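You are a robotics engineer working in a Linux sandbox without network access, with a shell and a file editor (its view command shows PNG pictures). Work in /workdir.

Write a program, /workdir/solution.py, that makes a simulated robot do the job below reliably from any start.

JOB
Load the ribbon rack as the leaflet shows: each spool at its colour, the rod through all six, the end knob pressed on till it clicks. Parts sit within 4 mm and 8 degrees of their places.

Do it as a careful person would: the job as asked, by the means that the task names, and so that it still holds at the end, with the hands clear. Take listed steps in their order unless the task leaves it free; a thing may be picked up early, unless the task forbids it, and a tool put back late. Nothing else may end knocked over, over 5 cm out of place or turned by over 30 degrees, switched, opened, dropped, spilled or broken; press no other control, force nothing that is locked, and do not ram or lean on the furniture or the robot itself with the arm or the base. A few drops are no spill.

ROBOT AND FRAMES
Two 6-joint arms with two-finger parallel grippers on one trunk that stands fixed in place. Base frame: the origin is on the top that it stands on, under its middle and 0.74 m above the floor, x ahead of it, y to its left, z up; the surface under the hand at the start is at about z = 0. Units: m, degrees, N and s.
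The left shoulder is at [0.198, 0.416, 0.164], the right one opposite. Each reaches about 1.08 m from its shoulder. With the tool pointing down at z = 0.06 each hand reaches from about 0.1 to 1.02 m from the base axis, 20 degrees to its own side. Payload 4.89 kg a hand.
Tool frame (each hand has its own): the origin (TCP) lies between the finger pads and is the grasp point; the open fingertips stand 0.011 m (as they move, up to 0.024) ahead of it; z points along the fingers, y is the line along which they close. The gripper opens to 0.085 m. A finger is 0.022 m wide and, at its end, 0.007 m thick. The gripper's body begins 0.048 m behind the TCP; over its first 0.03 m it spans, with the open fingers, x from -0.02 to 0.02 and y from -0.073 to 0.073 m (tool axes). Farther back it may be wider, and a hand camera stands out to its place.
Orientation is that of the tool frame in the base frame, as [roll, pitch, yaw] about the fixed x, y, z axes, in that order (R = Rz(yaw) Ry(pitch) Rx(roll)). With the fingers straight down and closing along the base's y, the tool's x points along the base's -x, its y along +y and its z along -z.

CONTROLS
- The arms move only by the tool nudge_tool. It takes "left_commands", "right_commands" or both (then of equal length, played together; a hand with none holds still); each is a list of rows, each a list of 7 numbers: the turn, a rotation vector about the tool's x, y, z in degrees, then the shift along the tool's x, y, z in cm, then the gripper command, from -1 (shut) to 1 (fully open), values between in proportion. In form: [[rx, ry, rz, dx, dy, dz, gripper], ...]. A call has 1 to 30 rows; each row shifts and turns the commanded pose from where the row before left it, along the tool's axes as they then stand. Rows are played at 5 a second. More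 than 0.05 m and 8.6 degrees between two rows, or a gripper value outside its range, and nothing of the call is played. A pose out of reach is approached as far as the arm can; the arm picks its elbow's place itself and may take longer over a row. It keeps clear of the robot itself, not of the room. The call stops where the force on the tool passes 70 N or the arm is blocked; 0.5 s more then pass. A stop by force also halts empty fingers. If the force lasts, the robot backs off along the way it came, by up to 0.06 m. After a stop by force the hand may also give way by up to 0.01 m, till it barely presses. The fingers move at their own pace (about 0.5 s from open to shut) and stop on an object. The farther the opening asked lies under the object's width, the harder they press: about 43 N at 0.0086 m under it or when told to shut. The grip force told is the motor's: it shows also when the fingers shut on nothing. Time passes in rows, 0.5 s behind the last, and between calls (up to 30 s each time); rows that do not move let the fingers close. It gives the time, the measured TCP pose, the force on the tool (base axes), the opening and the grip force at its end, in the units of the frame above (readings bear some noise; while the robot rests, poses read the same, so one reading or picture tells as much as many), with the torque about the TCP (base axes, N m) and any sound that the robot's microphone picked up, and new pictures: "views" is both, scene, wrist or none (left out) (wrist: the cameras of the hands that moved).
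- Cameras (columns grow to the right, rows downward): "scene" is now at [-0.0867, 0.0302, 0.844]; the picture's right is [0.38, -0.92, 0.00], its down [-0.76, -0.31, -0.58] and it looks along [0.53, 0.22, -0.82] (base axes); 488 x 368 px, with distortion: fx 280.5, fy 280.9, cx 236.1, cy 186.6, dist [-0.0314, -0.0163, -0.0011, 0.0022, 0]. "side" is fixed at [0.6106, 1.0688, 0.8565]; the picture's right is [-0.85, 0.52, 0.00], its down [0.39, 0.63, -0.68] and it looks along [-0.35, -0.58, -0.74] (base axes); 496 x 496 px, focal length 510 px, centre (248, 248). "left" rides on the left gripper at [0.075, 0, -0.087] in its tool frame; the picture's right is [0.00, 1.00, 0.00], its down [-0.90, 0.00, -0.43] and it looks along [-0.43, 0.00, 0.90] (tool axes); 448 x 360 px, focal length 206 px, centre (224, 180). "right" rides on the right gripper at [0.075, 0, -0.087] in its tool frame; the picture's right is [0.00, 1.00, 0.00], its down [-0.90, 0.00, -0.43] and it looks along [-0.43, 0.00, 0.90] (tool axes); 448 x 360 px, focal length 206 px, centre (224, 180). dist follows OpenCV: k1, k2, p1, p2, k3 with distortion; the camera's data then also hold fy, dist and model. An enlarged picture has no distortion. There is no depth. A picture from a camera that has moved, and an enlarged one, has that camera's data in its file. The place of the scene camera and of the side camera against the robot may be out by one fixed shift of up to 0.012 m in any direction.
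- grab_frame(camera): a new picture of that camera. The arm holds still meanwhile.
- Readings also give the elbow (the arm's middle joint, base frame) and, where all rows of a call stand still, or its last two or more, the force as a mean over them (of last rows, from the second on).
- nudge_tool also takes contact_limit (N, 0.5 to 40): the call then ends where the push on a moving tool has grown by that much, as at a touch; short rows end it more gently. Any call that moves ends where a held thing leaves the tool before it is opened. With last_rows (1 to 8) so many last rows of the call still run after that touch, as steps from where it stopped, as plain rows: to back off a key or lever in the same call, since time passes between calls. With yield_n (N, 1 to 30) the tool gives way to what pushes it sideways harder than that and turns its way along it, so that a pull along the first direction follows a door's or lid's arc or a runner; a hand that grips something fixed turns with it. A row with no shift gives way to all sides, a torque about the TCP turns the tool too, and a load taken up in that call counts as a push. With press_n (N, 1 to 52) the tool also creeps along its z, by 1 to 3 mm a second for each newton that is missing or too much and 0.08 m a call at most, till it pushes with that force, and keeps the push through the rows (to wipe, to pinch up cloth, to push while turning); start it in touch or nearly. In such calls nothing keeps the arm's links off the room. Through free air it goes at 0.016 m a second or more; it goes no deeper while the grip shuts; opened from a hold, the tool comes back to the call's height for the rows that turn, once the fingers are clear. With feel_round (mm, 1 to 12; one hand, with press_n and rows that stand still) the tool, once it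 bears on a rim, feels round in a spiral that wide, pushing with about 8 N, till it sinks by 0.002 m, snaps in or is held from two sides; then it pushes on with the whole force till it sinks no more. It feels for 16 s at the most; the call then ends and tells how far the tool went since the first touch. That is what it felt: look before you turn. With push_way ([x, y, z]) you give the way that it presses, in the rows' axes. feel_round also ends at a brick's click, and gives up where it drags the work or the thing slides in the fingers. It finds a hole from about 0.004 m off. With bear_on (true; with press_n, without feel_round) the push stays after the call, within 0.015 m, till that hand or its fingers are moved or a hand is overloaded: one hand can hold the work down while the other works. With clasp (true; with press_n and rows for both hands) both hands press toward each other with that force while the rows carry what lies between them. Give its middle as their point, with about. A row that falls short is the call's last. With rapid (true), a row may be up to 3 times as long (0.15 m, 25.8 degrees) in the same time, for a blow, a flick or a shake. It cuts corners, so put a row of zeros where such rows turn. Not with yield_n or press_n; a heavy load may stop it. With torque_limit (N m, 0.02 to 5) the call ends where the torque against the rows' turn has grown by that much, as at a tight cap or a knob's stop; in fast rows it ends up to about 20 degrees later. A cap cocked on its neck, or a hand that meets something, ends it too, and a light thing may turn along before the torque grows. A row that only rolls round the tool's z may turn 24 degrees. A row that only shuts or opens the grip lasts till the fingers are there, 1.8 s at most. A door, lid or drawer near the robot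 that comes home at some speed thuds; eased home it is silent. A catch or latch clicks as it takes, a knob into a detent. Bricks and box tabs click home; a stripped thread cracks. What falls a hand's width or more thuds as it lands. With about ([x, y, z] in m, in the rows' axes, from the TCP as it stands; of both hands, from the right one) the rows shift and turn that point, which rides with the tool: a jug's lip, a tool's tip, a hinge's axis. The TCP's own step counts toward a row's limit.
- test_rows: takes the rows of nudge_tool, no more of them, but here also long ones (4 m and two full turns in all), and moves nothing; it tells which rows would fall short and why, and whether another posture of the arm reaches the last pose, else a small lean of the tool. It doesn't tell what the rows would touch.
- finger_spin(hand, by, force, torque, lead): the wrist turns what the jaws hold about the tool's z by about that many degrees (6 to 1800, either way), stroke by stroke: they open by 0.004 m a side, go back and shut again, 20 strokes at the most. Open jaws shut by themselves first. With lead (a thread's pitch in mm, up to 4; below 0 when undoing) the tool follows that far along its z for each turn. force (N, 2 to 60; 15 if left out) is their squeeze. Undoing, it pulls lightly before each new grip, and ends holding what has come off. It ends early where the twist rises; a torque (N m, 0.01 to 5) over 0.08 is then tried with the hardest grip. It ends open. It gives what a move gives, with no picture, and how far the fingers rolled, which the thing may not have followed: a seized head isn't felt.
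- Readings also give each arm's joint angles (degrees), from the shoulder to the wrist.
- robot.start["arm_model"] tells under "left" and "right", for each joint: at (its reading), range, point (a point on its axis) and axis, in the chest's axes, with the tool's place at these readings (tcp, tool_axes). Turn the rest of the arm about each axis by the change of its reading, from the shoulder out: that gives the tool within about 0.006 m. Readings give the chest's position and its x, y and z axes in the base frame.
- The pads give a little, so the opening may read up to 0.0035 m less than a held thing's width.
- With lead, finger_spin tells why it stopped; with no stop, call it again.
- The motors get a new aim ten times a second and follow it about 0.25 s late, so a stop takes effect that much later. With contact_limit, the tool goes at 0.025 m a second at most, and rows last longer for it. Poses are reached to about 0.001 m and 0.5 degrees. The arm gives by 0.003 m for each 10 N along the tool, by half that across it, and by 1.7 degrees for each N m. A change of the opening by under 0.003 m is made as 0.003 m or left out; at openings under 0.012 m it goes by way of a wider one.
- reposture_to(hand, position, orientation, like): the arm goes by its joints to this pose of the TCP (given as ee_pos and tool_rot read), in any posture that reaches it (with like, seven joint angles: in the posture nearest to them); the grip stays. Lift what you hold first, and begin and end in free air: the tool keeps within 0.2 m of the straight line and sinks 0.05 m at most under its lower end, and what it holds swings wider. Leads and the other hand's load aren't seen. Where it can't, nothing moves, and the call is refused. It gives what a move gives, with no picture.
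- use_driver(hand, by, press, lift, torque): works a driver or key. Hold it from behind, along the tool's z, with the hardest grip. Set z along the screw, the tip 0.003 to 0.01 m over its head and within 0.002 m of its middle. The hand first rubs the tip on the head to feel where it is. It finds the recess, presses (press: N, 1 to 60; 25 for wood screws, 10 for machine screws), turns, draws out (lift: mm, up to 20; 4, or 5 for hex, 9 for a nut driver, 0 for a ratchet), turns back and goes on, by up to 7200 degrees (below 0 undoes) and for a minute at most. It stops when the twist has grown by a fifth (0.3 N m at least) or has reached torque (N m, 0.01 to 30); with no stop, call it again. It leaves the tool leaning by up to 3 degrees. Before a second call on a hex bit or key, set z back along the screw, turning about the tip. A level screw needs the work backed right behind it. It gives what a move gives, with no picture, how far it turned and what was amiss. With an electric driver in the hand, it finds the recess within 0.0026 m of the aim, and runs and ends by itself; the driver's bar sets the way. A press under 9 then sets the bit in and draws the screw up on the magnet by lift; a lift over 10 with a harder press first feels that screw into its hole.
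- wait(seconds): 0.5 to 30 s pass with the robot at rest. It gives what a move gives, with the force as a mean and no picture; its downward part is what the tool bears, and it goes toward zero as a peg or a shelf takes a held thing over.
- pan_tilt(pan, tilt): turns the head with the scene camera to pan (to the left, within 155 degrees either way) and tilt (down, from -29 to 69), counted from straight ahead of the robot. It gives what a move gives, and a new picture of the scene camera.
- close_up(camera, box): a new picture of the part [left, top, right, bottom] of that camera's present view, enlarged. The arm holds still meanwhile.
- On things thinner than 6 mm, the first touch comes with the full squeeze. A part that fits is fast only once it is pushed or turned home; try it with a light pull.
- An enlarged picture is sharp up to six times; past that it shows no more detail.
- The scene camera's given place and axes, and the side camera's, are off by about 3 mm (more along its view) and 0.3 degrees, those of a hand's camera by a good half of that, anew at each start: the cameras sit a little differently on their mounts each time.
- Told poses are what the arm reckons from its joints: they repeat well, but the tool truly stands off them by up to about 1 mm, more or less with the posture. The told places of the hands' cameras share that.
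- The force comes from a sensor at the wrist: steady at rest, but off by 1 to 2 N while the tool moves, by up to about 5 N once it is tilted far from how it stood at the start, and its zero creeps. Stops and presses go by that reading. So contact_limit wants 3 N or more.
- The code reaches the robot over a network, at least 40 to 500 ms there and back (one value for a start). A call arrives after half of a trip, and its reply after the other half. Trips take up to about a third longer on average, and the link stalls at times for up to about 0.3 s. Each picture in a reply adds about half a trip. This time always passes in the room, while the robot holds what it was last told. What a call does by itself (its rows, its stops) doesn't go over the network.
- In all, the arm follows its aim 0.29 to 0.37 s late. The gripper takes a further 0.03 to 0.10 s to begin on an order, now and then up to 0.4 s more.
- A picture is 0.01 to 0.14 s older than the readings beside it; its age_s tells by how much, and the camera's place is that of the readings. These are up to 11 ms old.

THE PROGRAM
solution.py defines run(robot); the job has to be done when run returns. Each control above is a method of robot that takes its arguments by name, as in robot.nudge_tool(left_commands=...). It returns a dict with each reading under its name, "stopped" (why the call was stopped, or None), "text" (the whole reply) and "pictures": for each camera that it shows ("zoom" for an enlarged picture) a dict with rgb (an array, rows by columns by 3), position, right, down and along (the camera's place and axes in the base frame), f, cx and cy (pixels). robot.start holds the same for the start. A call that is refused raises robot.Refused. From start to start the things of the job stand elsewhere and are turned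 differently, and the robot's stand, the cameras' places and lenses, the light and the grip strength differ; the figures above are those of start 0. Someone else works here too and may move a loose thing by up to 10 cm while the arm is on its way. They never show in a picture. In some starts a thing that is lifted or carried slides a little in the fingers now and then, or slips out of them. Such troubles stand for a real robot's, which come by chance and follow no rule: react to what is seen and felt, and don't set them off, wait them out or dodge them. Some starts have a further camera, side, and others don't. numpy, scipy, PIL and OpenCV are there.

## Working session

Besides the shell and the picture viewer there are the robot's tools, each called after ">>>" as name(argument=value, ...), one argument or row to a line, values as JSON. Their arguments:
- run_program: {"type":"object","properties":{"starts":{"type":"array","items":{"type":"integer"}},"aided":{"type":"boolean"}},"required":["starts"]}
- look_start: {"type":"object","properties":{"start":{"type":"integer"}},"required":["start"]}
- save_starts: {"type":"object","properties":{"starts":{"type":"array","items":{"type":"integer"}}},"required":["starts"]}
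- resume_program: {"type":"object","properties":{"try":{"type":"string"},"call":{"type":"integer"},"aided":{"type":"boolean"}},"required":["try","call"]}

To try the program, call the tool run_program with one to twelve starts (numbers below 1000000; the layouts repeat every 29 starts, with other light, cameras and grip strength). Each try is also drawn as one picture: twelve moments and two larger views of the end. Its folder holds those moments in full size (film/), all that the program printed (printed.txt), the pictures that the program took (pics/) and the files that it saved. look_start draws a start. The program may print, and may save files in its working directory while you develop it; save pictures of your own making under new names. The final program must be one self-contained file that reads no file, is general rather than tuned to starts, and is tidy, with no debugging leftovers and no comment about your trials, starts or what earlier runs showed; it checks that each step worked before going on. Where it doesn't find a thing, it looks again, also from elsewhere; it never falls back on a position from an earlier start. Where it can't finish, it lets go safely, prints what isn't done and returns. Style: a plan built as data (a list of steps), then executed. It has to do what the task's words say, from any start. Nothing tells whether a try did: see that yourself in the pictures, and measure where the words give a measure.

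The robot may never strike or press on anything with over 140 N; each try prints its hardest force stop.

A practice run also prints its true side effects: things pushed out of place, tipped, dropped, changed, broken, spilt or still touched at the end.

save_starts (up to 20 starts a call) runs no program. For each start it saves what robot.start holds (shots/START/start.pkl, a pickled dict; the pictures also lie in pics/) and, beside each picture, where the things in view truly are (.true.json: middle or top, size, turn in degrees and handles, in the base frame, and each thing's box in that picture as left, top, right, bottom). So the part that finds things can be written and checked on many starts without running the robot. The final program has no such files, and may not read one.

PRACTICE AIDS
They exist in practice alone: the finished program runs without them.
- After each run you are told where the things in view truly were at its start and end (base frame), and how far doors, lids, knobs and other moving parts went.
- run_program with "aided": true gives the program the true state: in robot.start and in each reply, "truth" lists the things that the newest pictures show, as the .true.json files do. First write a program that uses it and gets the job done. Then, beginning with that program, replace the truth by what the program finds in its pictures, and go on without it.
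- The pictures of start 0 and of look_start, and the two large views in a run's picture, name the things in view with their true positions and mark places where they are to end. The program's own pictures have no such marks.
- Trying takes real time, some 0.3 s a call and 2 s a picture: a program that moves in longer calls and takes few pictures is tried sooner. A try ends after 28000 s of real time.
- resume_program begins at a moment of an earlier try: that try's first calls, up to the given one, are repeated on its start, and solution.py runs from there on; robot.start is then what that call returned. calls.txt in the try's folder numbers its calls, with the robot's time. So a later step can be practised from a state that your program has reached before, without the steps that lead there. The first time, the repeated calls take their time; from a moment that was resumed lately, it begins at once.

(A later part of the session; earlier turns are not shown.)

```bash
cd /workdir && cat src/h_hands.py
```

```text
# ---------------------------------------------------------------- moving about, looking, taking and setting down

def around(pose, margin):
    """The x range and y range around a pose."""
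    return tuple((middle - margin, middle + margin) for middle in place(pose)[:2])


def key_points(name, pose):
    """Points that a picture of the part has to hold."""
    if name == "rack":
        return apply(pose, [(SLOT_X[colour], DOT_Y, DOT_Z) for colour in COLOURS])
    return np.vstack([solid.skin(0.03) for solid in solids_of(name, pose)])


def above(point):
    """A cost for a camera's place that grows with its distance from the upright through the point."""
    return lambda camera: 20 * math.dist(camera[:2], point[:2])


class Worker:
    """The robot at its table: what every step of the job is made of."""

    ARM_GAP, EASY_REACH, LOW, HIGH, TOUCH = 0.04, 0.62, 0.105, 0.4, 5.0

    def __init__(self, robot):
        self.body, self.table = Body(robot), Table()
        self.eyes, self.planner = Eyes(self.body), Planner(self.body, self.table)
        self.taken_at, self.way_out, self.knob_pictures = {}, {}, []

    # Moving about.

    def travel(self, hand, goal, then=(), other_stays=False):
        """Take the hand to the goal, with the other arm clear of it there and at the poses that follow."""
        body, other = self.body, OTHER[hand]
        needed = body.outline(hand, np.array([goal, *then])).reshape(-1, 4)
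        if not other_stays and room_between(needed, body.standing(other)) < self.ARM_GAP:
            self.park(other, needed)
        legs = body.route(hand, goal, self.table.solids(), body.standing(other))
        if legs is None and not other_stays:
            self.park(other, np.vstack([needed, body.standing(hand)]))
            legs = body.route(hand, goal, self.table.solids(), body.standing(other))
        if legs is None:
            raise Trouble(f"the {hand} hand finds no free way")
        body.follow(hand, legs)

    def park(self, hand, needed):
        """Take the arm up and away from the balls that mark the room needed."""
        body, arm = self.body, self.body.arms[hand]
        now, solids = arm.joints(body.aim[hand]), self.table.solids()
        joints = np.array([(pan, lift, elbow, lift + elbow, 90, np.clip(now[5], -120, 120))
                           for pan in range(-105, 31, 15) for lift, elbow in ((0, 88), (-25, 105), (-15, 70))], float)
        poses = arm.poses(joints)
        gaps = np.array([room_between(balls, needed) for balls in body.outline(hand, poses)])
        merits = np.minimum(gaps, 0.2) - np.abs(joints - now).max(1) / 1500
        for i in np.argsort(-merits)[:8]:
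            legs = body.route(hand, poses[i], solids, body.standing(OTHER[hand])) if gaps[i] > 0.01 else None
            if legs is not None:
                return body.follow(hand, legs)
        raise Trouble(f"the {hand} arm cannot get out of the way")

    def gather(self, hand):
        """Raise the hand over all that may stand on the table and, if it is far out, draw it toward its shoulder."""
        aim = self.body.aim[hand]
        out = (place(aim) - self.body.arms[hand].base) * [1, 1, 0]
        goal = moved(aim, -out * max(0.0, 1 - self.EASY_REACH / np.linalg.norm(out)))
        self.body.slide(hand, raised(goal, max(0.0, self.HIGH - aim[2, 3])), 0.02)

    def rise(self, hand, height):
        self.body.slide(hand, raised(self.body.aim[hand], height), 0.02)

    def approach(self, hand, goal):
        """Go straight to the goal, where nothing should be touched."""
        if self.body.feel(hand, goal, self.TOUCH):
            raise Trouble(f"the {hand} hand touched something on its way in")
        self.body.expect_free(hand, None)

    def settle(self, hand, goal, tolerance=0.4 * MM, point=(0, 0, 0)):
        """Trim the aim until this point of the tool frame reads as standing where the goal has it."""
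        for _ in range(3):
            miss = apply(goal, point) - apply(self.body.pose(hand), point)
            if np.linalg.norm(miss) < tolerance:
                return
            self.approach(hand, moved(self.body.aim[hand], 0.7 * miss))

    def way_to(self, hand, goal, direction):
        """How far the hand still is from the goal along a direction."""
        return (place(goal) - place(self.body.pose(hand))) @ direction

    # Looking.

    def face(self, points, reach, other_stays=False, **options):
        """Bring a camera to where it sees the points. Returns its hand."""
        body, middle = self.body, middle_of(points)
        if other_stays:
            options["others"] = body.standing(OTHER[options["hands"][0]])
        hand, pose = self.planner.view(points, reach, **options)
        width = min(0.15, np.linalg.norm(points - middle, axis=1).max())
        sight = line((*middle, width), (*apply(pose, CAMERA_PLACE), 0.03), 6)
        if not other_stays and room_between(sight, body.standing(OTHER[hand])) < 0:
            self.park(OTHER[hand], np.vstack([sight, body.outline(hand, pose[None])[0]]))
        self.travel(hand, pose, other_stays=other_stays)
        return hand

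    def look(self, points, reach, **options):
        """An enlarged picture of the points from a place chosen for it."""
        return self.eyes.close(self.face(points, reach, **options), points)

    def locate(self, name, pictures, area):
        table = self.table
        if name == "rack":
            return find_rack(pictures, area)
        if name == "rod":
            return find_rod(pictures, area)
        if name in COLOURS:
            return find_round(name, pictures, area, table.floor, hint=table.loose.get(name))
        heads = [place(table.pose("rod") @ ROD_HEAD)] if "rod" in {**table.loose, **table.fitted} else []
        knob = find_round(name, pictures, area, table.floor, heads, table.loose.get(name))
        return None if knob is None else with_bore_seen(knob, pictures)

    def measure(self, hand, name):
        """Look at a loose part from where the hand stands. Returns how far it lies from where it was thought."""
        before = self.table.pose(name)
        middle = before @ shift(z=-ROD_LENGTH / 2) if name == "rod" else before
        picture = self.eyes.close(hand, key_points(name, before))
        pose = self.locate(name, [picture], around(middle, 0.012))
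        if pose is not None and name == "knob":
            pose = self.weigh_knob(pose, picture)
        if pose is None:
            pose = self.locate(name, [self.eyes.wide(hand)], around(middle, 0.12))
        if pose is None:
            raise Trouble(f"the {title(name)} is not where it was")
        if name in COLOURS or name == "knob":
            sign = math.copysign(1, axis(pose) @ axis(before)) if name in COLOURS else 1
            spin = before[:3, 0] if abs(axis(pose) @ before[:3, 0]) < 0.9 else None
            pose = frame(place(pose), sign * axis(pose), spin)
        self.table.loose[name] = pose
        return np.linalg.norm(key_points(name, pose) - key_points(name, before), axis=1).max()

    def weigh_knob(self, pose, picture):
        """One picture may mistake how the knob lies. Where two disagree, those since it last moved decide together."""
        before = self.table.pose("knob")
        earlier = self.knob_pictures[-3:] if distance(pose, before) < 8 * MM else []
        self.knob_pictures = [*earlier, picture]
        if not earlier or angle_between(axis(pose), axis(before)) < 20:
            return pose
        joint = self.locate("knob", self.knob_pictures, around(pose, 0.012))
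        return pose if joint is None else joint

    def is_hidden(self, hand, name):
        """Whether another thing stands between the hand's camera and the middle of a part."""
        sight = line(apply(self.body.aim[hand], CAMERA_PLACE), place(self.table.pose(name)), 30)
        return room_around(as_balls(sight[:-2], 7 * MM), self.table.things([name])) < 0

    def inspect(self, name, reach=0.22, **options):
        """Bring a camera over a loose part and measure it."""
        for _ in range(3):
            hand = self.face(key_points(name, self.table.pose(name)), reach, **options)
            if self.measure(hand, name) < 0.012:
                return
        raise Trouble(f"the {title(name)} does not stay in place")

    def refit_rack(self, pictures, dots=3):
        """Measure the rack in pictures that show at least so many of its dots. Returns how far it had moved."""
        before = self.table.pose("rack")
        freedom = (5 * MM, 5 * MM, 0.5 * MM * (len(pictures) > 1), 0, 0, 3)
        pose, found, _ = fit(pictures, shapes_of("rack"), raised(before, BOARD_TOP - before[2, 3]), freedom, 6 * MM)
        if np.sum(np.greater(found, 0.6)) < dots:
            raise Trouble("the rack is not where it was")
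        self.table.loose["rack"] = pose
        return np.linalg.norm(key_points("rack", pose) - key_points("rack", before), axis=1).max()

    def refit_spool(self, hand, picture):
        """Measure how the held spool lies in the fingers."""
        tool, (colour, held) = self.body.pose(hand), self.body.held[hand]
        pose, found, _ = fit([picture], shapes_of(colour), tool @ held, (3 * MM, 0.5 * MM, 2 * MM, 0, 4, 0.5),
                             0.011, tool[:3, :3])
        if max(found) < 0.6:
            raise Trouble(f"the {title(colour)} does not lie in the fingers as it was taken")
        self.body.hold(hand, colour, inverse(tool) @ pose)

    def refit_knob(self, hand):
        """Measure how far the held knob has slid, by its dark upper edge in front of the rack's wood."""
        tool, (_, held) = self.body.pose(hand), self.body.held[hand]
        knob = tool @ held
        picture = self.eyes.close(hand, key_points("knob", knob)).against_wood(place(knob))
        sight = frame(place(knob), place(knob) - place(picture.pose), tool[:3, 0])
        pose, found, _ = fit([picture], lambda _: [("dark", 1, knob_cloud())], knob, (3 * MM, 0, 0, 0, 0, 0),
                             4 * MM, sight[:3, :3])
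        if found[0] > 0.2:
            self.body.hold(hand, "knob", inverse(tool) @ pose)

    # Taking and setting down.

    def take(self, hand, name, grip, look=True, askew=False):
        """Grip a part at the planned pose. Returns False if the part has been moved and a new plan is due."""
        body, grip = self.body, inverse(self.table.pose(name)) @ grip
        body.set_opening(hand, OPENING[name])
        planned = self.table.pose(name) @ grip
        self.travel(hand, raised(planned, Planner.HOVER), [planned])
        if look and not self.is_hidden(hand, name) and self.measure(hand, name) > 6 * MM:
            return False
        self.knob_pictures = []
        goal = self.table.pose(name) @ grip
        self.approach(hand, raised(goal, 0.06))
        self.approach(hand, goal)
        self.settle(hand, goal, 0.8 * MM)
        self.shut(hand, name, askew)
        self.taken_at[hand] = body.aim[hand]
        held = inverse(body.pose(hand)) @ self.table.loose.pop(name)
        body.hold(hand, name, shift(y=-held[1, 3]) @ held)
        return True

    def shut(self, hand, name, askew=False):
        reached = self.body.set_opening(hand, 0.0)
        if not -3.5 * MM < reached - WIDTH[name] < (0.01 if askew else 2 * MM):
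            raise Trouble(f"the {hand} fingers shut to {reached / MM:.0f} mm, not to {WIDTH[name] / MM:.0f} mm")

    def release(self, hand, opening):
        """Open the fingers. Returns the pose of what they held."""
        pose = self.body.pose(hand) @ self.body.held[hand][1]
        self.body.forget(hand)
        self.body.set_opening(hand, opening)
        return pose

    def set_down(self, hand, goal, slack=0.012):
        """Lower the held part until it bears, within `slack` of the goal's height, let go of it and rise."""
        body, (name, _) = self.body, self.body.held[hand]
        self.travel(hand, raised(goal, 0.025), [goal, raised(goal, Planner.HOVER)])
        if not body.feel(hand, raised(goal, 8 * MM), 4.0):
            body.feel(hand, raised(goal, -8 * MM), 4.0, 2 * MM)
        if self.way_to(hand, goal, -UP) > slack and not body.has_slid(hand):
            raise Trouble(f"something lies where the {title(name)} was to stand")
        self.table.loose[name] = self.release(hand, OPENING[name])
        body.slide(hand, raised(body.aim[hand], 0.015), 5 * MM)
        self.rise(hand, Planner.HOVER - 0.015)

    def let_go(self):
        """Back each hand out of the work, raise it and put back what it still holds."""
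        body = self.body
        body.call("wait", seconds=1.0)
        with contextlib.suppress(Trouble):
            body.check_grips()
        for hand in HANDS:
            if body.has_slid(hand) and body.aim[hand][2, 3] < self.LOW:
                self.release(hand, OPENING[body.held[hand][0]])
            if not body.held[hand] and body.asked[hand] == 0 and body.opening(hand) > 2 * MM:
                body.set_opening(hand, min(body.opening(hand) + 0.016, FULL_OPENING))
            if hand in self.way_out and body.feel(hand, self.way_out.pop(hand), 20.0) and body.held[hand]:
                self.release(hand, OPENING[body.held[hand][0]])
            with contextlib.suppress(Trouble):
                body.feel(hand, raised(body.aim[hand], np.clip(0.2 - body.aim[hand][2, 3], 0, 0.07)), 15.0)
        for hand in HANDS:
            with contextlib.suppress(Trouble):
                if body.held[hand]:
                    self.set_down(hand, self.taken_at[hand], np.inf)
            if body.held[hand]:
                body.feel(hand, raised(body.aim[hand], -body.aim[hand][2, 3]), 4.0)
                self.release(hand, OPENING[body.held[hand][0]])
                self.rise(hand, Planner.HOVER)

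    def withdraw(self):
        """Take both hands high and away from the board."""
        body = self.body
        middle = (0.4, 0.0, 0.0) if self.table.board is None else place(self.table.board)
        for hand in HANDS:
            self.park(hand, np.vstack([body.standing(OTHER[hand]), (*middle, 0.15)]))
            if not body.held[hand]:
                body.set_opening(hand, FULL_OPENING)
```

```bash
cd /workdir && ls runs | tail -20 && ls runs/047_start25 | head -30 && sed -n 400,430p runs/047_start25/calls.txt | cut -c1-260 && tail -50 runs/047_start25/log.txt | cut -c1-400
```

```text
041_start6471
041_start7529
041_start8641
041_start9777
042_start7529
043_start7529
044_start18
045_start429
046_start1
046_start21
046_start24
046_start5333
046_start7
046_start7529
047_start25
047_start27
047_start5333
047_start7
047_start7529
047_start9
calls.txt
film
film.png
log.txt
pics
printed.txt
solution.py
state_000.pkl
state_006.pkl
state_010.pkl
state_022.pkl
state_033.pkl
state_039.pkl
state_056.pkl
state_077.pkl
state_080.pkl
state_084.pkl
state_088.pkl
state_094.pkl
state_103.pkl
state_106.pkl
state_109.pkl
state_113.pkl
state_119.pkl
state_138.pkl
state_173.pkl
state_204.pkl
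state_235.pkl
state_266.pkl
state_297.pkl
400 747.6 s close_up
401 750.1 s nudge_tool
402 750.2 s close_up
403 753.4 s nudge_tool
404 753.5 s close_up
405 754.5 s nudge_tool
406 754.7 s close_up
407 757.7 s nudge_tool
408 757.9 s close_up
409 759.3 s nudge_tool
410 759.4 s close_up
411 760.6 s nudge_tool
412 760.7 s close_up
413 762.5 s nudge_tool
414 764.4 s nudge_tool
415 766.0 s wait
416 767.0 s nudge_tool
417 767.9 s nudge_tool
418 771.7 s nudge_tool
419 773.1 s nudge_tool
420 776.1 s nudge_tool
421 778.2 s nudge_tool
422 778.4 s close_up
423 780.9 s nudge_tool
424 781.0 s close_up
425 783.3 s nudge_tool
426 783.4 s close_up
427 785.9 s nudge_tool
428 786.1 s close_up
429 789.2 s nudge_tool
430 789.3 s close_up
    fit [330.3, -217.7, 50.6] z[0.168, -0.986, 0.019] yaw -80.4 moved [0.0, 1.1, 0.0] found [0.71]
    fit [335.0, -249.1, 50.6] z[0.172, -0.985, -0.003] yaw 99.7 moved [-0.6, 1.5, -0.0] found [0.87]
    fit [342.9, -281.4, 50.9] z[0.175, -0.985, 0.011] yaw -80.2 moved [1.9, 1.0, 0.3] found [0.82]
    fit [348.6, -316.4, 50.7] z[0.15, -0.986, 0.074] yaw -80.9 moved [2.3, -2.3, 0.1] found [0.81]
    fit [353.2, -345.5, 50.6] z[0.166, -0.986, 0.023] yaw -80.5 moved [1.6, 0.3, -0.0] found [0.59]
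  #687 t=1145.1   right x8 at [338.3, -308.8, 190.3] miss [0.3, 1.0, -0.3] 0.36deg F [-0.2, -0.1, 1.2] w 85.2  
  #688 t=None close_up {'camera': 'right', 'box': [107, 22, 311, 187]}   
    fit [337.7, -267.0, 9.0] z[0.0, 0.0, 1.0] yaw -80.5 moved [-0.6, -0.5, 0.0] found [1.0, 1.0, 1.0, 1.0]
    fit [318.1, -148.8, 53.2] z[-0.165, 0.986, 0.0] yaw -80.5 moved [0.4, -0.2, -0.1] found [0.98]
    fit [318.2, -148.8, 53.2] z[-0.165, 0.986, 0.0] yaw -80.5 moved [-1.3, 9.7, -0.1] found [0.98]
    fit [320.6, -163.9, 53.3] z[-0.165, 0.986, 0.0] yaw -80.5 moved [-0.5, 4.5, -0.0] found [0.11]
    fit [322.8, -178.2, 53.3] z[-0.165, 0.986, 0.0] yaw -80.5 moved [0.0, 0.0, 0.0] found [0.0]
  #689 t=1148.3   right x11 at [328.5, -460.5, 353.0] miss [-1.0, -0.5, -0.2] 0.22deg F [-0.1, -0.4, 0.5] w 85.2  
  #690 t=None close_up {'camera': 'right', 'box': [80, 0, 367, 231]}   
  #691 t=1149.5   left x1 at [330.5, -59.7, 353.2] miss [1.0, 0.3, 0.0] 0.17deg F [0.3, 0.5, 0.7] w 85.2  
  #692 t=None close_up {'camera': 'left', 'box': [80, 0, 367, 230]}   
    locate knob: [255.8, -189.2, 21.7] z[-0.005, 0.707, 0.707] yaw 90.4 
== stand the rack where both ends can be reached (call 692, cpu 46)
== put the red spool at its dot (call 692, cpu 46)
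== put the orange spool at its dot (call 692, cpu 46)
== put the yellow spool at its dot (call 692, cpu 46)
== put the green spool at its dot (call 692, cpu 46)
== put the blue spool at its dot (call 692, cpu 46)
== put the purple spool at its dot (call 692, cpu 46)
== check the six spools (call 692, cpu 46)
== start the rod in the purple end (call 692, cpu 46)
== push the rod through (call 692, cpu 46)
== press the knob on at the red end (call 692, cpu 46)
  #693 t=1152.7   left x10 at [318.0, -241.8, 169.0] miss [0.1, 0.4, 0.2] 0.14deg F [0.3, 0.1, -0.3] w 85.2  
  #694 t=None close_up {'camera': 'left', 'box': [167, 81, 281, 173]}   
    fit [338.1, -267.9, 9.0] z[0.0, 0.0, 1.0] yaw -80.4 moved [0.5, -0.9, 0.0] found [1.0, 1.0, 1.0, 1.0]
  #695 t=1154.1   left x2 at [287.4, -188.6, 150.4] miss [0.6, 0.6, 0.1] 0.14deg F [-0.3, -0.6, 0.8] w 85.2  
  #696 t=None close_up {'camera': 'left', 'box': [179, 91, 268, 163]}   
    locate knob: [256.3, -189.2, 20.0] z[-0.989, -0.151, 0.0] yaw -171.3 
    locate knob: [256.3, -189.2, 20.0] z[-0.989, -0.148, 0.0] yaw -171.5 
  #697 t=1155.6   left x1 at [286.8, -190.0, 148.2] miss [-0.5, -0.8, -0.4] 0.14deg F [-0.2, 0.1, 0.8] w 85.2  
  #698 t=None close_up {'camera': 'left', 'box': [179, 92, 269, 164]}   
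    locate knob: [256.3, -189.3, 20.0] z[-0.989, -0.149, 0.0] yaw -171.4 
  #699 t=1157.6   left x1 at [286.9, -189.9, 148.3] miss [0.1, 0.1, 0.1] 0.08deg F [0.1, 0.0, 0.8] w 46.1  
  #700 t=1159.3   right x16 at [248.5, -602.4, 355.0] miss [186.1, 327.5, -5.7] 46.85deg F [-0.2, -0.4, 0.4] w 85.2  ['right hand out of reach, approached as far as the arm can: row 5 (row 5: the arm would meet the other arm; short by 0.013 m and 2.0 degrees)']
!! TROUBLE the right hand was stopped on its way: out of reach
== let go (call 700, cpu 47)
  #701 t=1161.0 wait {'seconds': 1.0}   
  #702 t=1162.0  {'cl': 15.0} left x11 at [286.9, -190.0, 148.3] miss [0.1, 0.0, -51.7] 0.08deg F [-0.2, -0.1, 0.8] w 46.1  ['left hand out of reach, approached as far as the arm can: row 1 (row 1: the arm would meet the other arm; short by 0.005 m and 0.0 degrees)']
!! TROUBLE the left hand was stopped on its way: out of reach
  #703 t=1162.9  {'cl': 15.0} right x1 at [248.6, -602.2, 355.0] miss [0.1, 0.2, 0.0] 0.14deg F [-0.4, -0.3, 0.7] w 85.2  
== take the hands clear (call 703, cpu 47)
  #704 t=1166.7   left x15 at [500.1, 163.3, 360.7] miss [-0.4, 0.2, 0.0] 0.24deg F [0.1, -0.4, 0.2] w 46.1  
  #705 t=1168.0   left x1 at [500.2, 163.3, 360.7] miss [0.1, 0.0, 0.0] 0.18deg F [-0.2, -0.3, 0.4] w 85.2  
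  #706 t=1171.0   right x11 at [571.0, -418.7, 360.2] miss [1.1, -0.7, -0.5] 0.14deg F [-0.5, -0.5, 1.3] w 85.2  
```

```bash
cd /workdir && cat src/b_arm.py && cat st.py && cat resume.sh && cat build.sh && cat x_near_full.py
```

```text
# ---------------------------------------------------------------- the arms

def fingertip(opening):
    """How far the fingertips stand ahead of the TCP at this opening."""
    return math.sqrt(0.0575 ** 2 - (opening / 2 - 0.0055) ** 2) - 0.033


def finger_balls(opening):
    """Points on both fingers and their links, in the tool frame."""
    tip, inner = fingertip(opening), opening / 2
    pad = [(inner + out, tip - back) for back, thick in ((0, 7 * MM), (0.009, 8 * MM), (0.018, 0.01), (0.028, 0.013))
           for out in (0, thick)]
    links = [(inner + out, tip - back) for out, back in ((0, 0.038), (0.015, 0.036), (0.03, 0.042), (0.031, 0.054))]
    knuckle = max(inner + 0.031, 0.064)
    links += [(links[-1][0] + (knuckle - links[-1][0]) * s, links[-1][1] + (-0.1 - links[-1][1]) * s)
              for s in (0.25, 0.5, 0.75, 1)]
    points = [(x, side * y, z) for outline, half in ((pad, FINGER_HALF), (links, 0.015))
              for y, z in outline for x in (-half, 0, half) for side in (-1, 1)]
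    return as_balls(points)


PALM_BALLS = np.vstack([
    as_balls([(x, y, -0.05) for x in (-0.018, 0, 0.018) for y in (-0.03, -0.015, 0, 0.015, 0.03)], 3 * MM),
    as_balls(circle(0.031, -0.087, 12), 0.01),
    [(0, 0, -0.115, 0.043), (0.08, 0, -0.098, 0.024), (0.055, 0, -0.11, 0.015), (-0.042, 0, -0.098, 0.028)]])


class Arm:
    """The kinematics and the body of one arm; the left arm is the mirror image of the right one."""

    UPPER, FORE, OFFSET, WRIST, TOOL = 0.425, 0.392, 0.134, 0.1, 0.242
    LOW = np.array([-160, -85, 20, -55, 22, -170])
    HIGH = np.array([160, 100, 161, 262, 158, 170])

    def __init__(self, hand, start):
        self.mirror = np.array([1.0, -1.0 if hand == "left" else 1.0, 1.0])
        self.base = np.array(start["arm_model"][hand]["point"][0]) + start["chest position"]
        self.column = as_balls([self.base - UP * drop for drop in (-0.01, 0.04, 0.09, 0.14)], 0.072)

    def joints(self, poses):
        """The joint angles that reach the poses; not a number where one is out of reach."""
        x, z = poses[..., :3, 0] * self.mirror, axis(poses) * self.mirror
        wrist = (place(poses) - self.base) * self.mirror - self.TOOL * z
        with np.errstate(invalid="ignore"):
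            pan = (np.arctan2(wrist[..., 1], wrist[..., 0])
                   - np.arcsin(self.OFFSET / np.hypot(wrist[..., 0], wrist[..., 1])))
            ahead, aside = self._headings(pan)
            pitch = np.arctan2(-z[..., 2], (z * ahead).sum(-1))
            out = (wrist * ahead).sum(-1) - self.WRIST * np.sin(pitch)
            high = wrist[..., 2] - self.WRIST * np.cos(pitch)
            elbow = np.arccos((out ** 2 + high ** 2 - self.UPPER ** 2 - self.FORE ** 2) / (2 * self.UPPER * self.FORE))
        lift = np.arctan2(out, high) - np.arctan2(self.FORE * np.sin(elbow), self.UPPER + self.FORE * np.cos(elbow))
        back = -self._pointing(ahead, pitch)
        roll = np.arctan2((x * np.cross(z, back)).sum(-1), (x * back).sum(-1))
        swing = np.arccos(np.clip((z * aside).sum(-1), -1, 1))
        return np.degrees(np.stack([pan, lift, elbow, lift + elbow + np.pi / 2 - pitch, swing, roll], -1))

    def slack(self, joints):
        """How many degrees the joints stay inside their ranges."""
        return np.nan_to_num(np.minimum(joints - self.LOW, self.HIGH - joints).min(-1), nan=-360.0)

    def poses(self, joints):
        _, _, _, link, wrist, z = self._chain(joints)
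        roll = np.radians(joints[..., 5:])
        x = (-link * np.cos(roll) - np.cross(z, link) * np.sin(roll)) * self.mirror
        poses = np.tile(np.eye(4), joints.shape[:-1] + (1, 1))
        poses[..., :3, 3] = (wrist + self.TOOL * z) * self.mirror + self.base
        z = z * self.mirror
        poses[..., :3, :3] = np.stack([x, np.cross(z, x), z], -1)
        return poses

    def balls(self, joints):
        """Balls that enclose the upper arm, the forearm and the wrist."""
        aside, elbow, end, link, wrist, z = self._chain(joints)
        bend = end + self.OFFSET * aside

        def along(*rods):
            parts = [as_balls((a + (b - a) * s) * self.mirror + self.base, radius)
                     for a, b, radius, count in rods for s in np.linspace(0, 1, count)]
            return np.stack(parts, -2)

        return (along((0.06 * aside, 0.155 * aside, 0.064, 3), (0.138 * aside, elbow + 0.138 * aside, 0.058, 9)),
                along((elbow, elbow + 0.15 * aside, 0.062, 3), (elbow, end, 0.048, 9)),
                along((end, bend, 0.047, 4), (bend - 0.015 * link, wrist, 0.047, 3),
                      (wrist - 0.015 * z, wrist + 0.1 * z, 0.046, 4)))

    def _chain(self, joints):
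        pan, lift, elbow, bend, swing, _ = np.moveaxis(np.radians(joints), -1, 0)
        ahead, aside = self._headings(pan)
        pitch = lift + elbow + np.pi / 2 - bend
        middle = self.UPPER * self._pointing(ahead, lift)
        end = middle + self.FORE * self._pointing(ahead, lift + elbow)
        link = self._pointing(ahead, pitch)
        z = np.sin(swing)[..., None] * self._pointing(ahead, pitch + np.pi / 2) + np.cos(swing)[..., None] * aside
        return aside, middle, end, link, end + self.OFFSET * aside + self.WRIST * link, z

    @staticmethod
    def _headings(pan):
        cos, sin, zero = np.cos(pan), np.sin(pan), np.zeros_like(pan)
        return np.stack([cos, sin, zero], -1), np.stack([-sin, cos, zero], -1)

    @staticmethod
    def _pointing(ahead, from_upright):
        return np.sin(from_upright)[..., None] * ahead + np.cos(from_upright)[..., None] * UP
"""load a saved state offline: from st import *; job = load('014_start35', 258)"""
import glob, pickle, numpy as np
src = "".join(open(f).read() for f in sorted(glob.glob('/workdir/src/*.py')))
exec(compile(src, "solution_src", "exec"), globals())
from dev import shot, shots, truth
np.set_printoptions(precision=4, suppress=True, linewidth=160)
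def load(run, call):
    st = pickle.load(open(f'/workdir/runs/{run}/state_{call:03d}.pkl', 'rb'))
    class Fake: pass
    fake = Fake(); fake.start = dict(st["start"], pictures={h: dict(p, rgb=np.zeros((360, 448, 3))) for h, p in st["pics"].items()})
    job = Job(fake); b = job.body
    b.asked, b.aim = st["asked"], st["aim"]
    b.reading = dict(b.reading)
    for h in HANDS:
        b.reading[h + "_ee_pos"] = place(b.aim[h]); b.reading[h + "_tool_rot"] = Rotation.from_matrix(b.aim[h][:3, :3]).as_euler("xyz", degrees=True)
        b.reading[h + "_grip_width"] = WIDTH[st["held"][h][0]] if st["held"][h] else b.asked[h]
        if st["held"][h]: b.hold(h, *st["held"][h])
    job.table.__dict__.update(st["table"]); job.eyes.mount = st["mount"]; job.taken_at = st["taken_at"]; job.way_out = st["way_out"]
    return job
#!/bin/bash
# ./resume.sh RUN CALL [extra.py]: dev build that restores the state saved at that call
cd /workdir; ./build.sh dev $3
python3 -c "
import zlib,base64
print('_RESUME = %r' % base64.b64encode(zlib.compress(open('runs/$1/state_%03d.pkl' % $2,'rb').read())).decode())" >> solution.py
#!/bin/bash
# ./build.sh dev | final
cd /workdir
if [ "$1" = final ]; then cat src/*.py > solution.py; else cat src/*.py devwrap.py $2 > solution.py; fi
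python3 -c "import ast;ast.parse(open('solution.py').read())" && wc -l solution.py

_back_rod = Job.back_rod; _left = [6]; _rng = np.random.default_rng(None)
def _drop_near(self):
    if not _left[0]: return _back_rod(self)
    _left[0] -= 1
    body, table = self.body, self.table; rack = table.pose("rack"); held = body.held["left"][1]
    while True:
        x, y = _rng.uniform(-0.17, -0.03), _rng.uniform(-0.1, 0.09)
        knob = rack @ level(x, y, _rng.uniform(0.02, 0.05), _rng.uniform(0, 360)) @ turn(y=90 + _rng.uniform(-30, 45))
        gap = room_around(as_balls([apply(rack, [x, y, 0.008])], 0.011)[None], solids_of("rack", rack), 0.1)[0]
        tool = with_part_at(knob, held)
        if 0.002 < gap < 0.022 and np.isfinite(self.planner.cost("left", tool, [0.034], ["knob"], body.load["left"], least=0.004)[0]): break
    self.travel("left", raised(tool, 0.085), [tool]); self.approach("left", tool)
    _log("DROP at", np.round(place(inverse(rack) @ knob) * 1000), np.round(axis(inverse(rack) @ knob), 2), "gap", round(gap * 1000))
    self.release("left", 0.034); table.loose.pop("knob", None)
    raise Trouble("test drop")
Job.back_rod = _drop_near
ATTEMPTS = 14
_freeing = Planner.freeing
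def _logged_freeing(self, name):
    r = _freeing(self, name); p = self.table.pose(name)
    _log("FREEING", r[0], "rel", np.round(place(inverse(self.table.pose("rack")) @ p) * 1000), np.round(axis(inverse(self.table.pose("rack")) @ p), 2), "along", round(abs(r[1][:3, 1] @ axis(p)), 2), "lean", round(angle_between(axis(r[1]), -UP)))
    return r
Planner.freeing = _logged_freeing
_route = Body.route
def _logged_route(self, hand, goal, solids, others=None):
    t0 = _time.process_time(); legs = _route(self, hand, goal, solids, others); dt = _time.process_time() - t0
    if legs is None or dt > 2 or len(legs) > 3:
        ends = self.room(hand, [self.aim[hand], goal], solids, self.opening(hand), self.load[hand], others, -20)
        low = None if legs is None else round(1000 * self.room(hand, np.concatenate(legs), solids, self.opening(hand), self.load[hand], others, -20).min())
        _log("ROUTE", hand, None if legs is None else len(legs), f"{dt:.1f}s ends", np.round(ends * 1000), "least", low)
    return legs
Body.route = _logged_route
_hidden = Worker.is_hidden
def _logged_hidden(self, hand, name):
    r = _hidden(self, hand, name)
    if r: _log("HIDDEN", name)
    return r
Worker.is_hidden = _logged_hidden
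```

```bash
cd /workdir && cat x_self.py; grep -h "test_rows" runs/044_start18/log.txt | head -5 | cut -c1-600; grep -h "out of reach" runs/*/log.txt | grep -o "(row [0-9]*: [^;]*" | sed 's/row [0-9]*: //' | sort | uniq -c; cat devwrap.py
```

```text
def run(robot):
    import pickle
    job = Job(robot); body = job.body; hand = "left"; arm = body.arms[hand]
    job.gather("left"); job.gather("right")
    job.travel("right", downward(0.3, -0.6, 0.4))
    job.travel(hand, downward(0.38, 0.5, 0.32))
    rng = np.random.default_rng(1)
    def self_room(joints):
        poses = arm.poses(joints)
        upper, fore, wrist = arm.balls(joints)
        held = carried(poses, np.vstack([PALM_BALLS, finger_balls(0.085)]))
        end = np.concatenate([wrist, held], 1)
        return np.min([room_between(end, arm.column), room_between(end, upper), room_between(held, fore)], 0)
    now = arm.joints(body.aim[hand]); out = []; shown = 0
    while len(out) < 450:
        q = np.array([now[0], rng.uniform(-50, 50), rng.uniform(100, 160), rng.uniform(-40, 200), rng.uniform(25, 155), rng.uniform(-170, 170)])
        p = arm.poses(q[None])[0]
        if not (0.0 < p[2, 3] < 0.5) or axis(p)[2] > 0.1: continue
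        if self_room(q[None])[0] > -0.02: continue
        path = np.linspace(now, q, 200); r = self_room(path)
        a = np.argmax(r < 0.055); b = np.argmax(r < -0.02)
        if a == 0 or b <= a: continue
        qs = np.vstack([np.linspace(now, path[a], 11)[1:], np.linspace(path[a], path[b], 21)[1:]])
        last, rows = body.aim[hand], []
        for pose in arm.poses(qs):
            rows.append([float(v) for v in (*rotation_between(last, pose), *(last[:3, :3].T @ (place(pose) - place(last)) * 100), 1)]); last = pose
        try: text = robot.test_rows(left_commands=rows)["text"]
        except robot.Refused as e: text = "REFUSED " + str(e)
        if shown < 2: print(text[:500]); shown += 1
        out.append((qs, text))
    pickle.dump((out, {k: v for k, v in robot.start.items() if k in ("arm_model", "chest position")}), open("self.pkl", "wb"))
     24 (the arm would meet the other arm
      2 (the arm would meet the robot's body


# ======== development logging (not part of the final file)
import time as _time, traceback as _tb
_LOG = []
def _log(*a):
    with open("log.txt", "a") as f: print(*a, file=f)
def _pp(p):
    return "None" if p is None else f"{np.round(place(p) * 1000, 1).tolist()} z{np.round(axis(p), 3).tolist()} yaw {yaw_of(p):.1f}"
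_N = [0]; _TRUTH = {}
_call = Body.call
def _logged_call(self, control, **k):
    _N[0] += 1
    r = _call(self, control, **k)
    for t in r.get("truth") or []:
        if isinstance(t, dict): _TRUTH[t["name"]] = t
    hs = [h for h in HANDS if h + "_commands" in k]
    opts = {a: b for a, b in k.items() if not a.endswith("_commands")}
    txt = " ".join(f"{h} x{len(k[h + '_commands'])} at {np.round(place(self.pose(h)) * 1000, 1).tolist()} miss {np.round((place(self.pose(h)) - place(self.aim[h])) * 1000, 1).tolist()} {np.linalg.norm(rotation_between(self.pose(h), self.aim[h])):.2f}deg F {np.round(self.force(h), 1).tolist()} w {self.opening(h) * 1000:.1f}" for h in hs)
    extra = [l for l in r["text"].split("\n") if any(w in l.lower() for w in ("sound", "click", "thud", "heard", "short", "leant"))]
    _log(f"  #{_N[0]} t={r.get('clock')} {'' if control == 'nudge_tool' else control} {str(opts).replace('contact_limit', 'cl') if opts else ''} {txt} {('STOP ' + ('touch' if 'changed by as much' in r['stopped'] else r['stopped'])) if r.get('stopped') else ''} {extra or ''}")
    return r
Body.call = _logged_call
_fit = fit
_DEPTH = [0]
def fit(pictures, shapes, guess, *a, **k):
    r = _fit(pictures, shapes, guess, *a, **k)
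    if not _DEPTH[0]:
        _log(f"    fit {_pp(r[0])} moved {np.round((place(r[0]) - place(guess)) * 1000, 1).tolist()} found {[round(float(v), 2) for v in r[1]] if len(r[1]) < 9 else round(float(np.mean(r[1])), 2)}" + (f" mount {np.round(place(r[2]) * 1000, 2).tolist()} {np.round(rotation_between(np.eye(4), r[2]), 2).tolist()}" if "mount_freedom" in k else ""))
    return r
_locate = Worker.locate
def _logged_locate(self, name, pictures, area):
    _DEPTH[0] += 1
    try: r = _locate(self, name, pictures, area)
    finally: _DEPTH[0] -= 1
    t = _TRUTH.get({"rack": "ribbon rack", "rod": "spool rod", "knob": "rod end knob"}.get(name, name + " ribbon spool"))
    e = ""
    if t and r is not None:
        c = r @ {"rack": shift(0, -0.0055, 0.031), "rod": shift(z=-ROD_LENGTH / 2)}.get(name, np.eye(4))
        e = f"ERR {np.round((place(c) - t['centre']) * 1000, 1).tolist()} true yaw {t['yaw']} tilt {t['tilt']}"
    _log(f"    locate {name}: {_pp(r)} {e}")
    return r
Worker.locate = _logged_locate
_tinit = Trouble.__init__
def _logged_trouble(self, *a):
    _log("!! TROUBLE", *a); _tinit(self, *a)
Trouble.__init__ = _logged_trouble
import pickle as _pickle, base64 as _b64, zlib as _zlib
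def _save(job, what):
    b = job.body
    st = dict(what=what, table=job.table.__dict__, mount=job.eyes.mount, asked=b.asked, held=b.held, taken_at=job.taken_at, way_out=job.way_out, checked=job.eyes.checked, clicked=b.clicked, offsets=job.eyes.offsets, cast=job.eyes.cast, aim=b.aim, n=_N[0],
              start={k: v for k, v in _START[0].items() if k not in ("truth", "pictures", "text")},
              pics={h: {k: v for k, v in _START[0]["pictures"][h].items() if k != "rgb"} for h in HANDS})
    with open(f"state_{_N[0]:03d}.pkl", "wb") as f: _pickle.dump(st, f)
_START = [None]; _RESUME = None
_jinit = Job.__init__
def _job_init(self, robot):
    if _RESUME is None:
        _START[0] = robot.start
        return _jinit(self, robot)
    st = _pickle.loads(_zlib.decompress(_b64.b64decode(_RESUME)))
    class Fake: pass
    fake = Fake(); fake.start = _START[0] = dict(st["start"], pictures={h: dict(p, rgb=np.zeros((360, 448, 3))) for h, p in st["pics"].items()})
    _jinit(self, fake)
    b = self.body; b.robot = robot; b.asked, b.aim = st["asked"], st["aim"]
    self.table.__dict__.update(st["table"]); self.eyes.mount = st["mount"]; _N[0] = st["n"]
    for h, v in st["held"].items():
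        if v: b.hold(h, *v)
    self.taken_at, self.way_out, self.eyes.checked = st["taken_at"], st["way_out"], st["checked"]; b.clicked = st.get("clicked", False); self.eyes.offsets = st.get("offsets", self.eyes.offsets); self.eyes.cast = st.get("cast", self.eyes.cast)
    b.call("wait", seconds=0.5)
    _SKIP[0] = st["what"]
Job.__init__ = _job_init
def _wrap_step(what, step):
    def f(job, *a):
        if _SKIP[0] not in (None, what): return
        _SKIP[0] = None
        _log(f"== {what} (call {_N[0]}, cpu {_time.process_time():.0f})"); _JOB[0] = job
        _save(job, what)
        return step(job, *a)
    return f
_JOB = [None]
_SKIP = [None]
PLAN = [Step(w, _wrap_step(w, s), a) for w, s, a in PLAN]
RETREAT = [Step(w, _wrap_step(w, s), a) for w, s, a in RETREAT]grep: runs/044_start18/log.txt: No such file or directory
```

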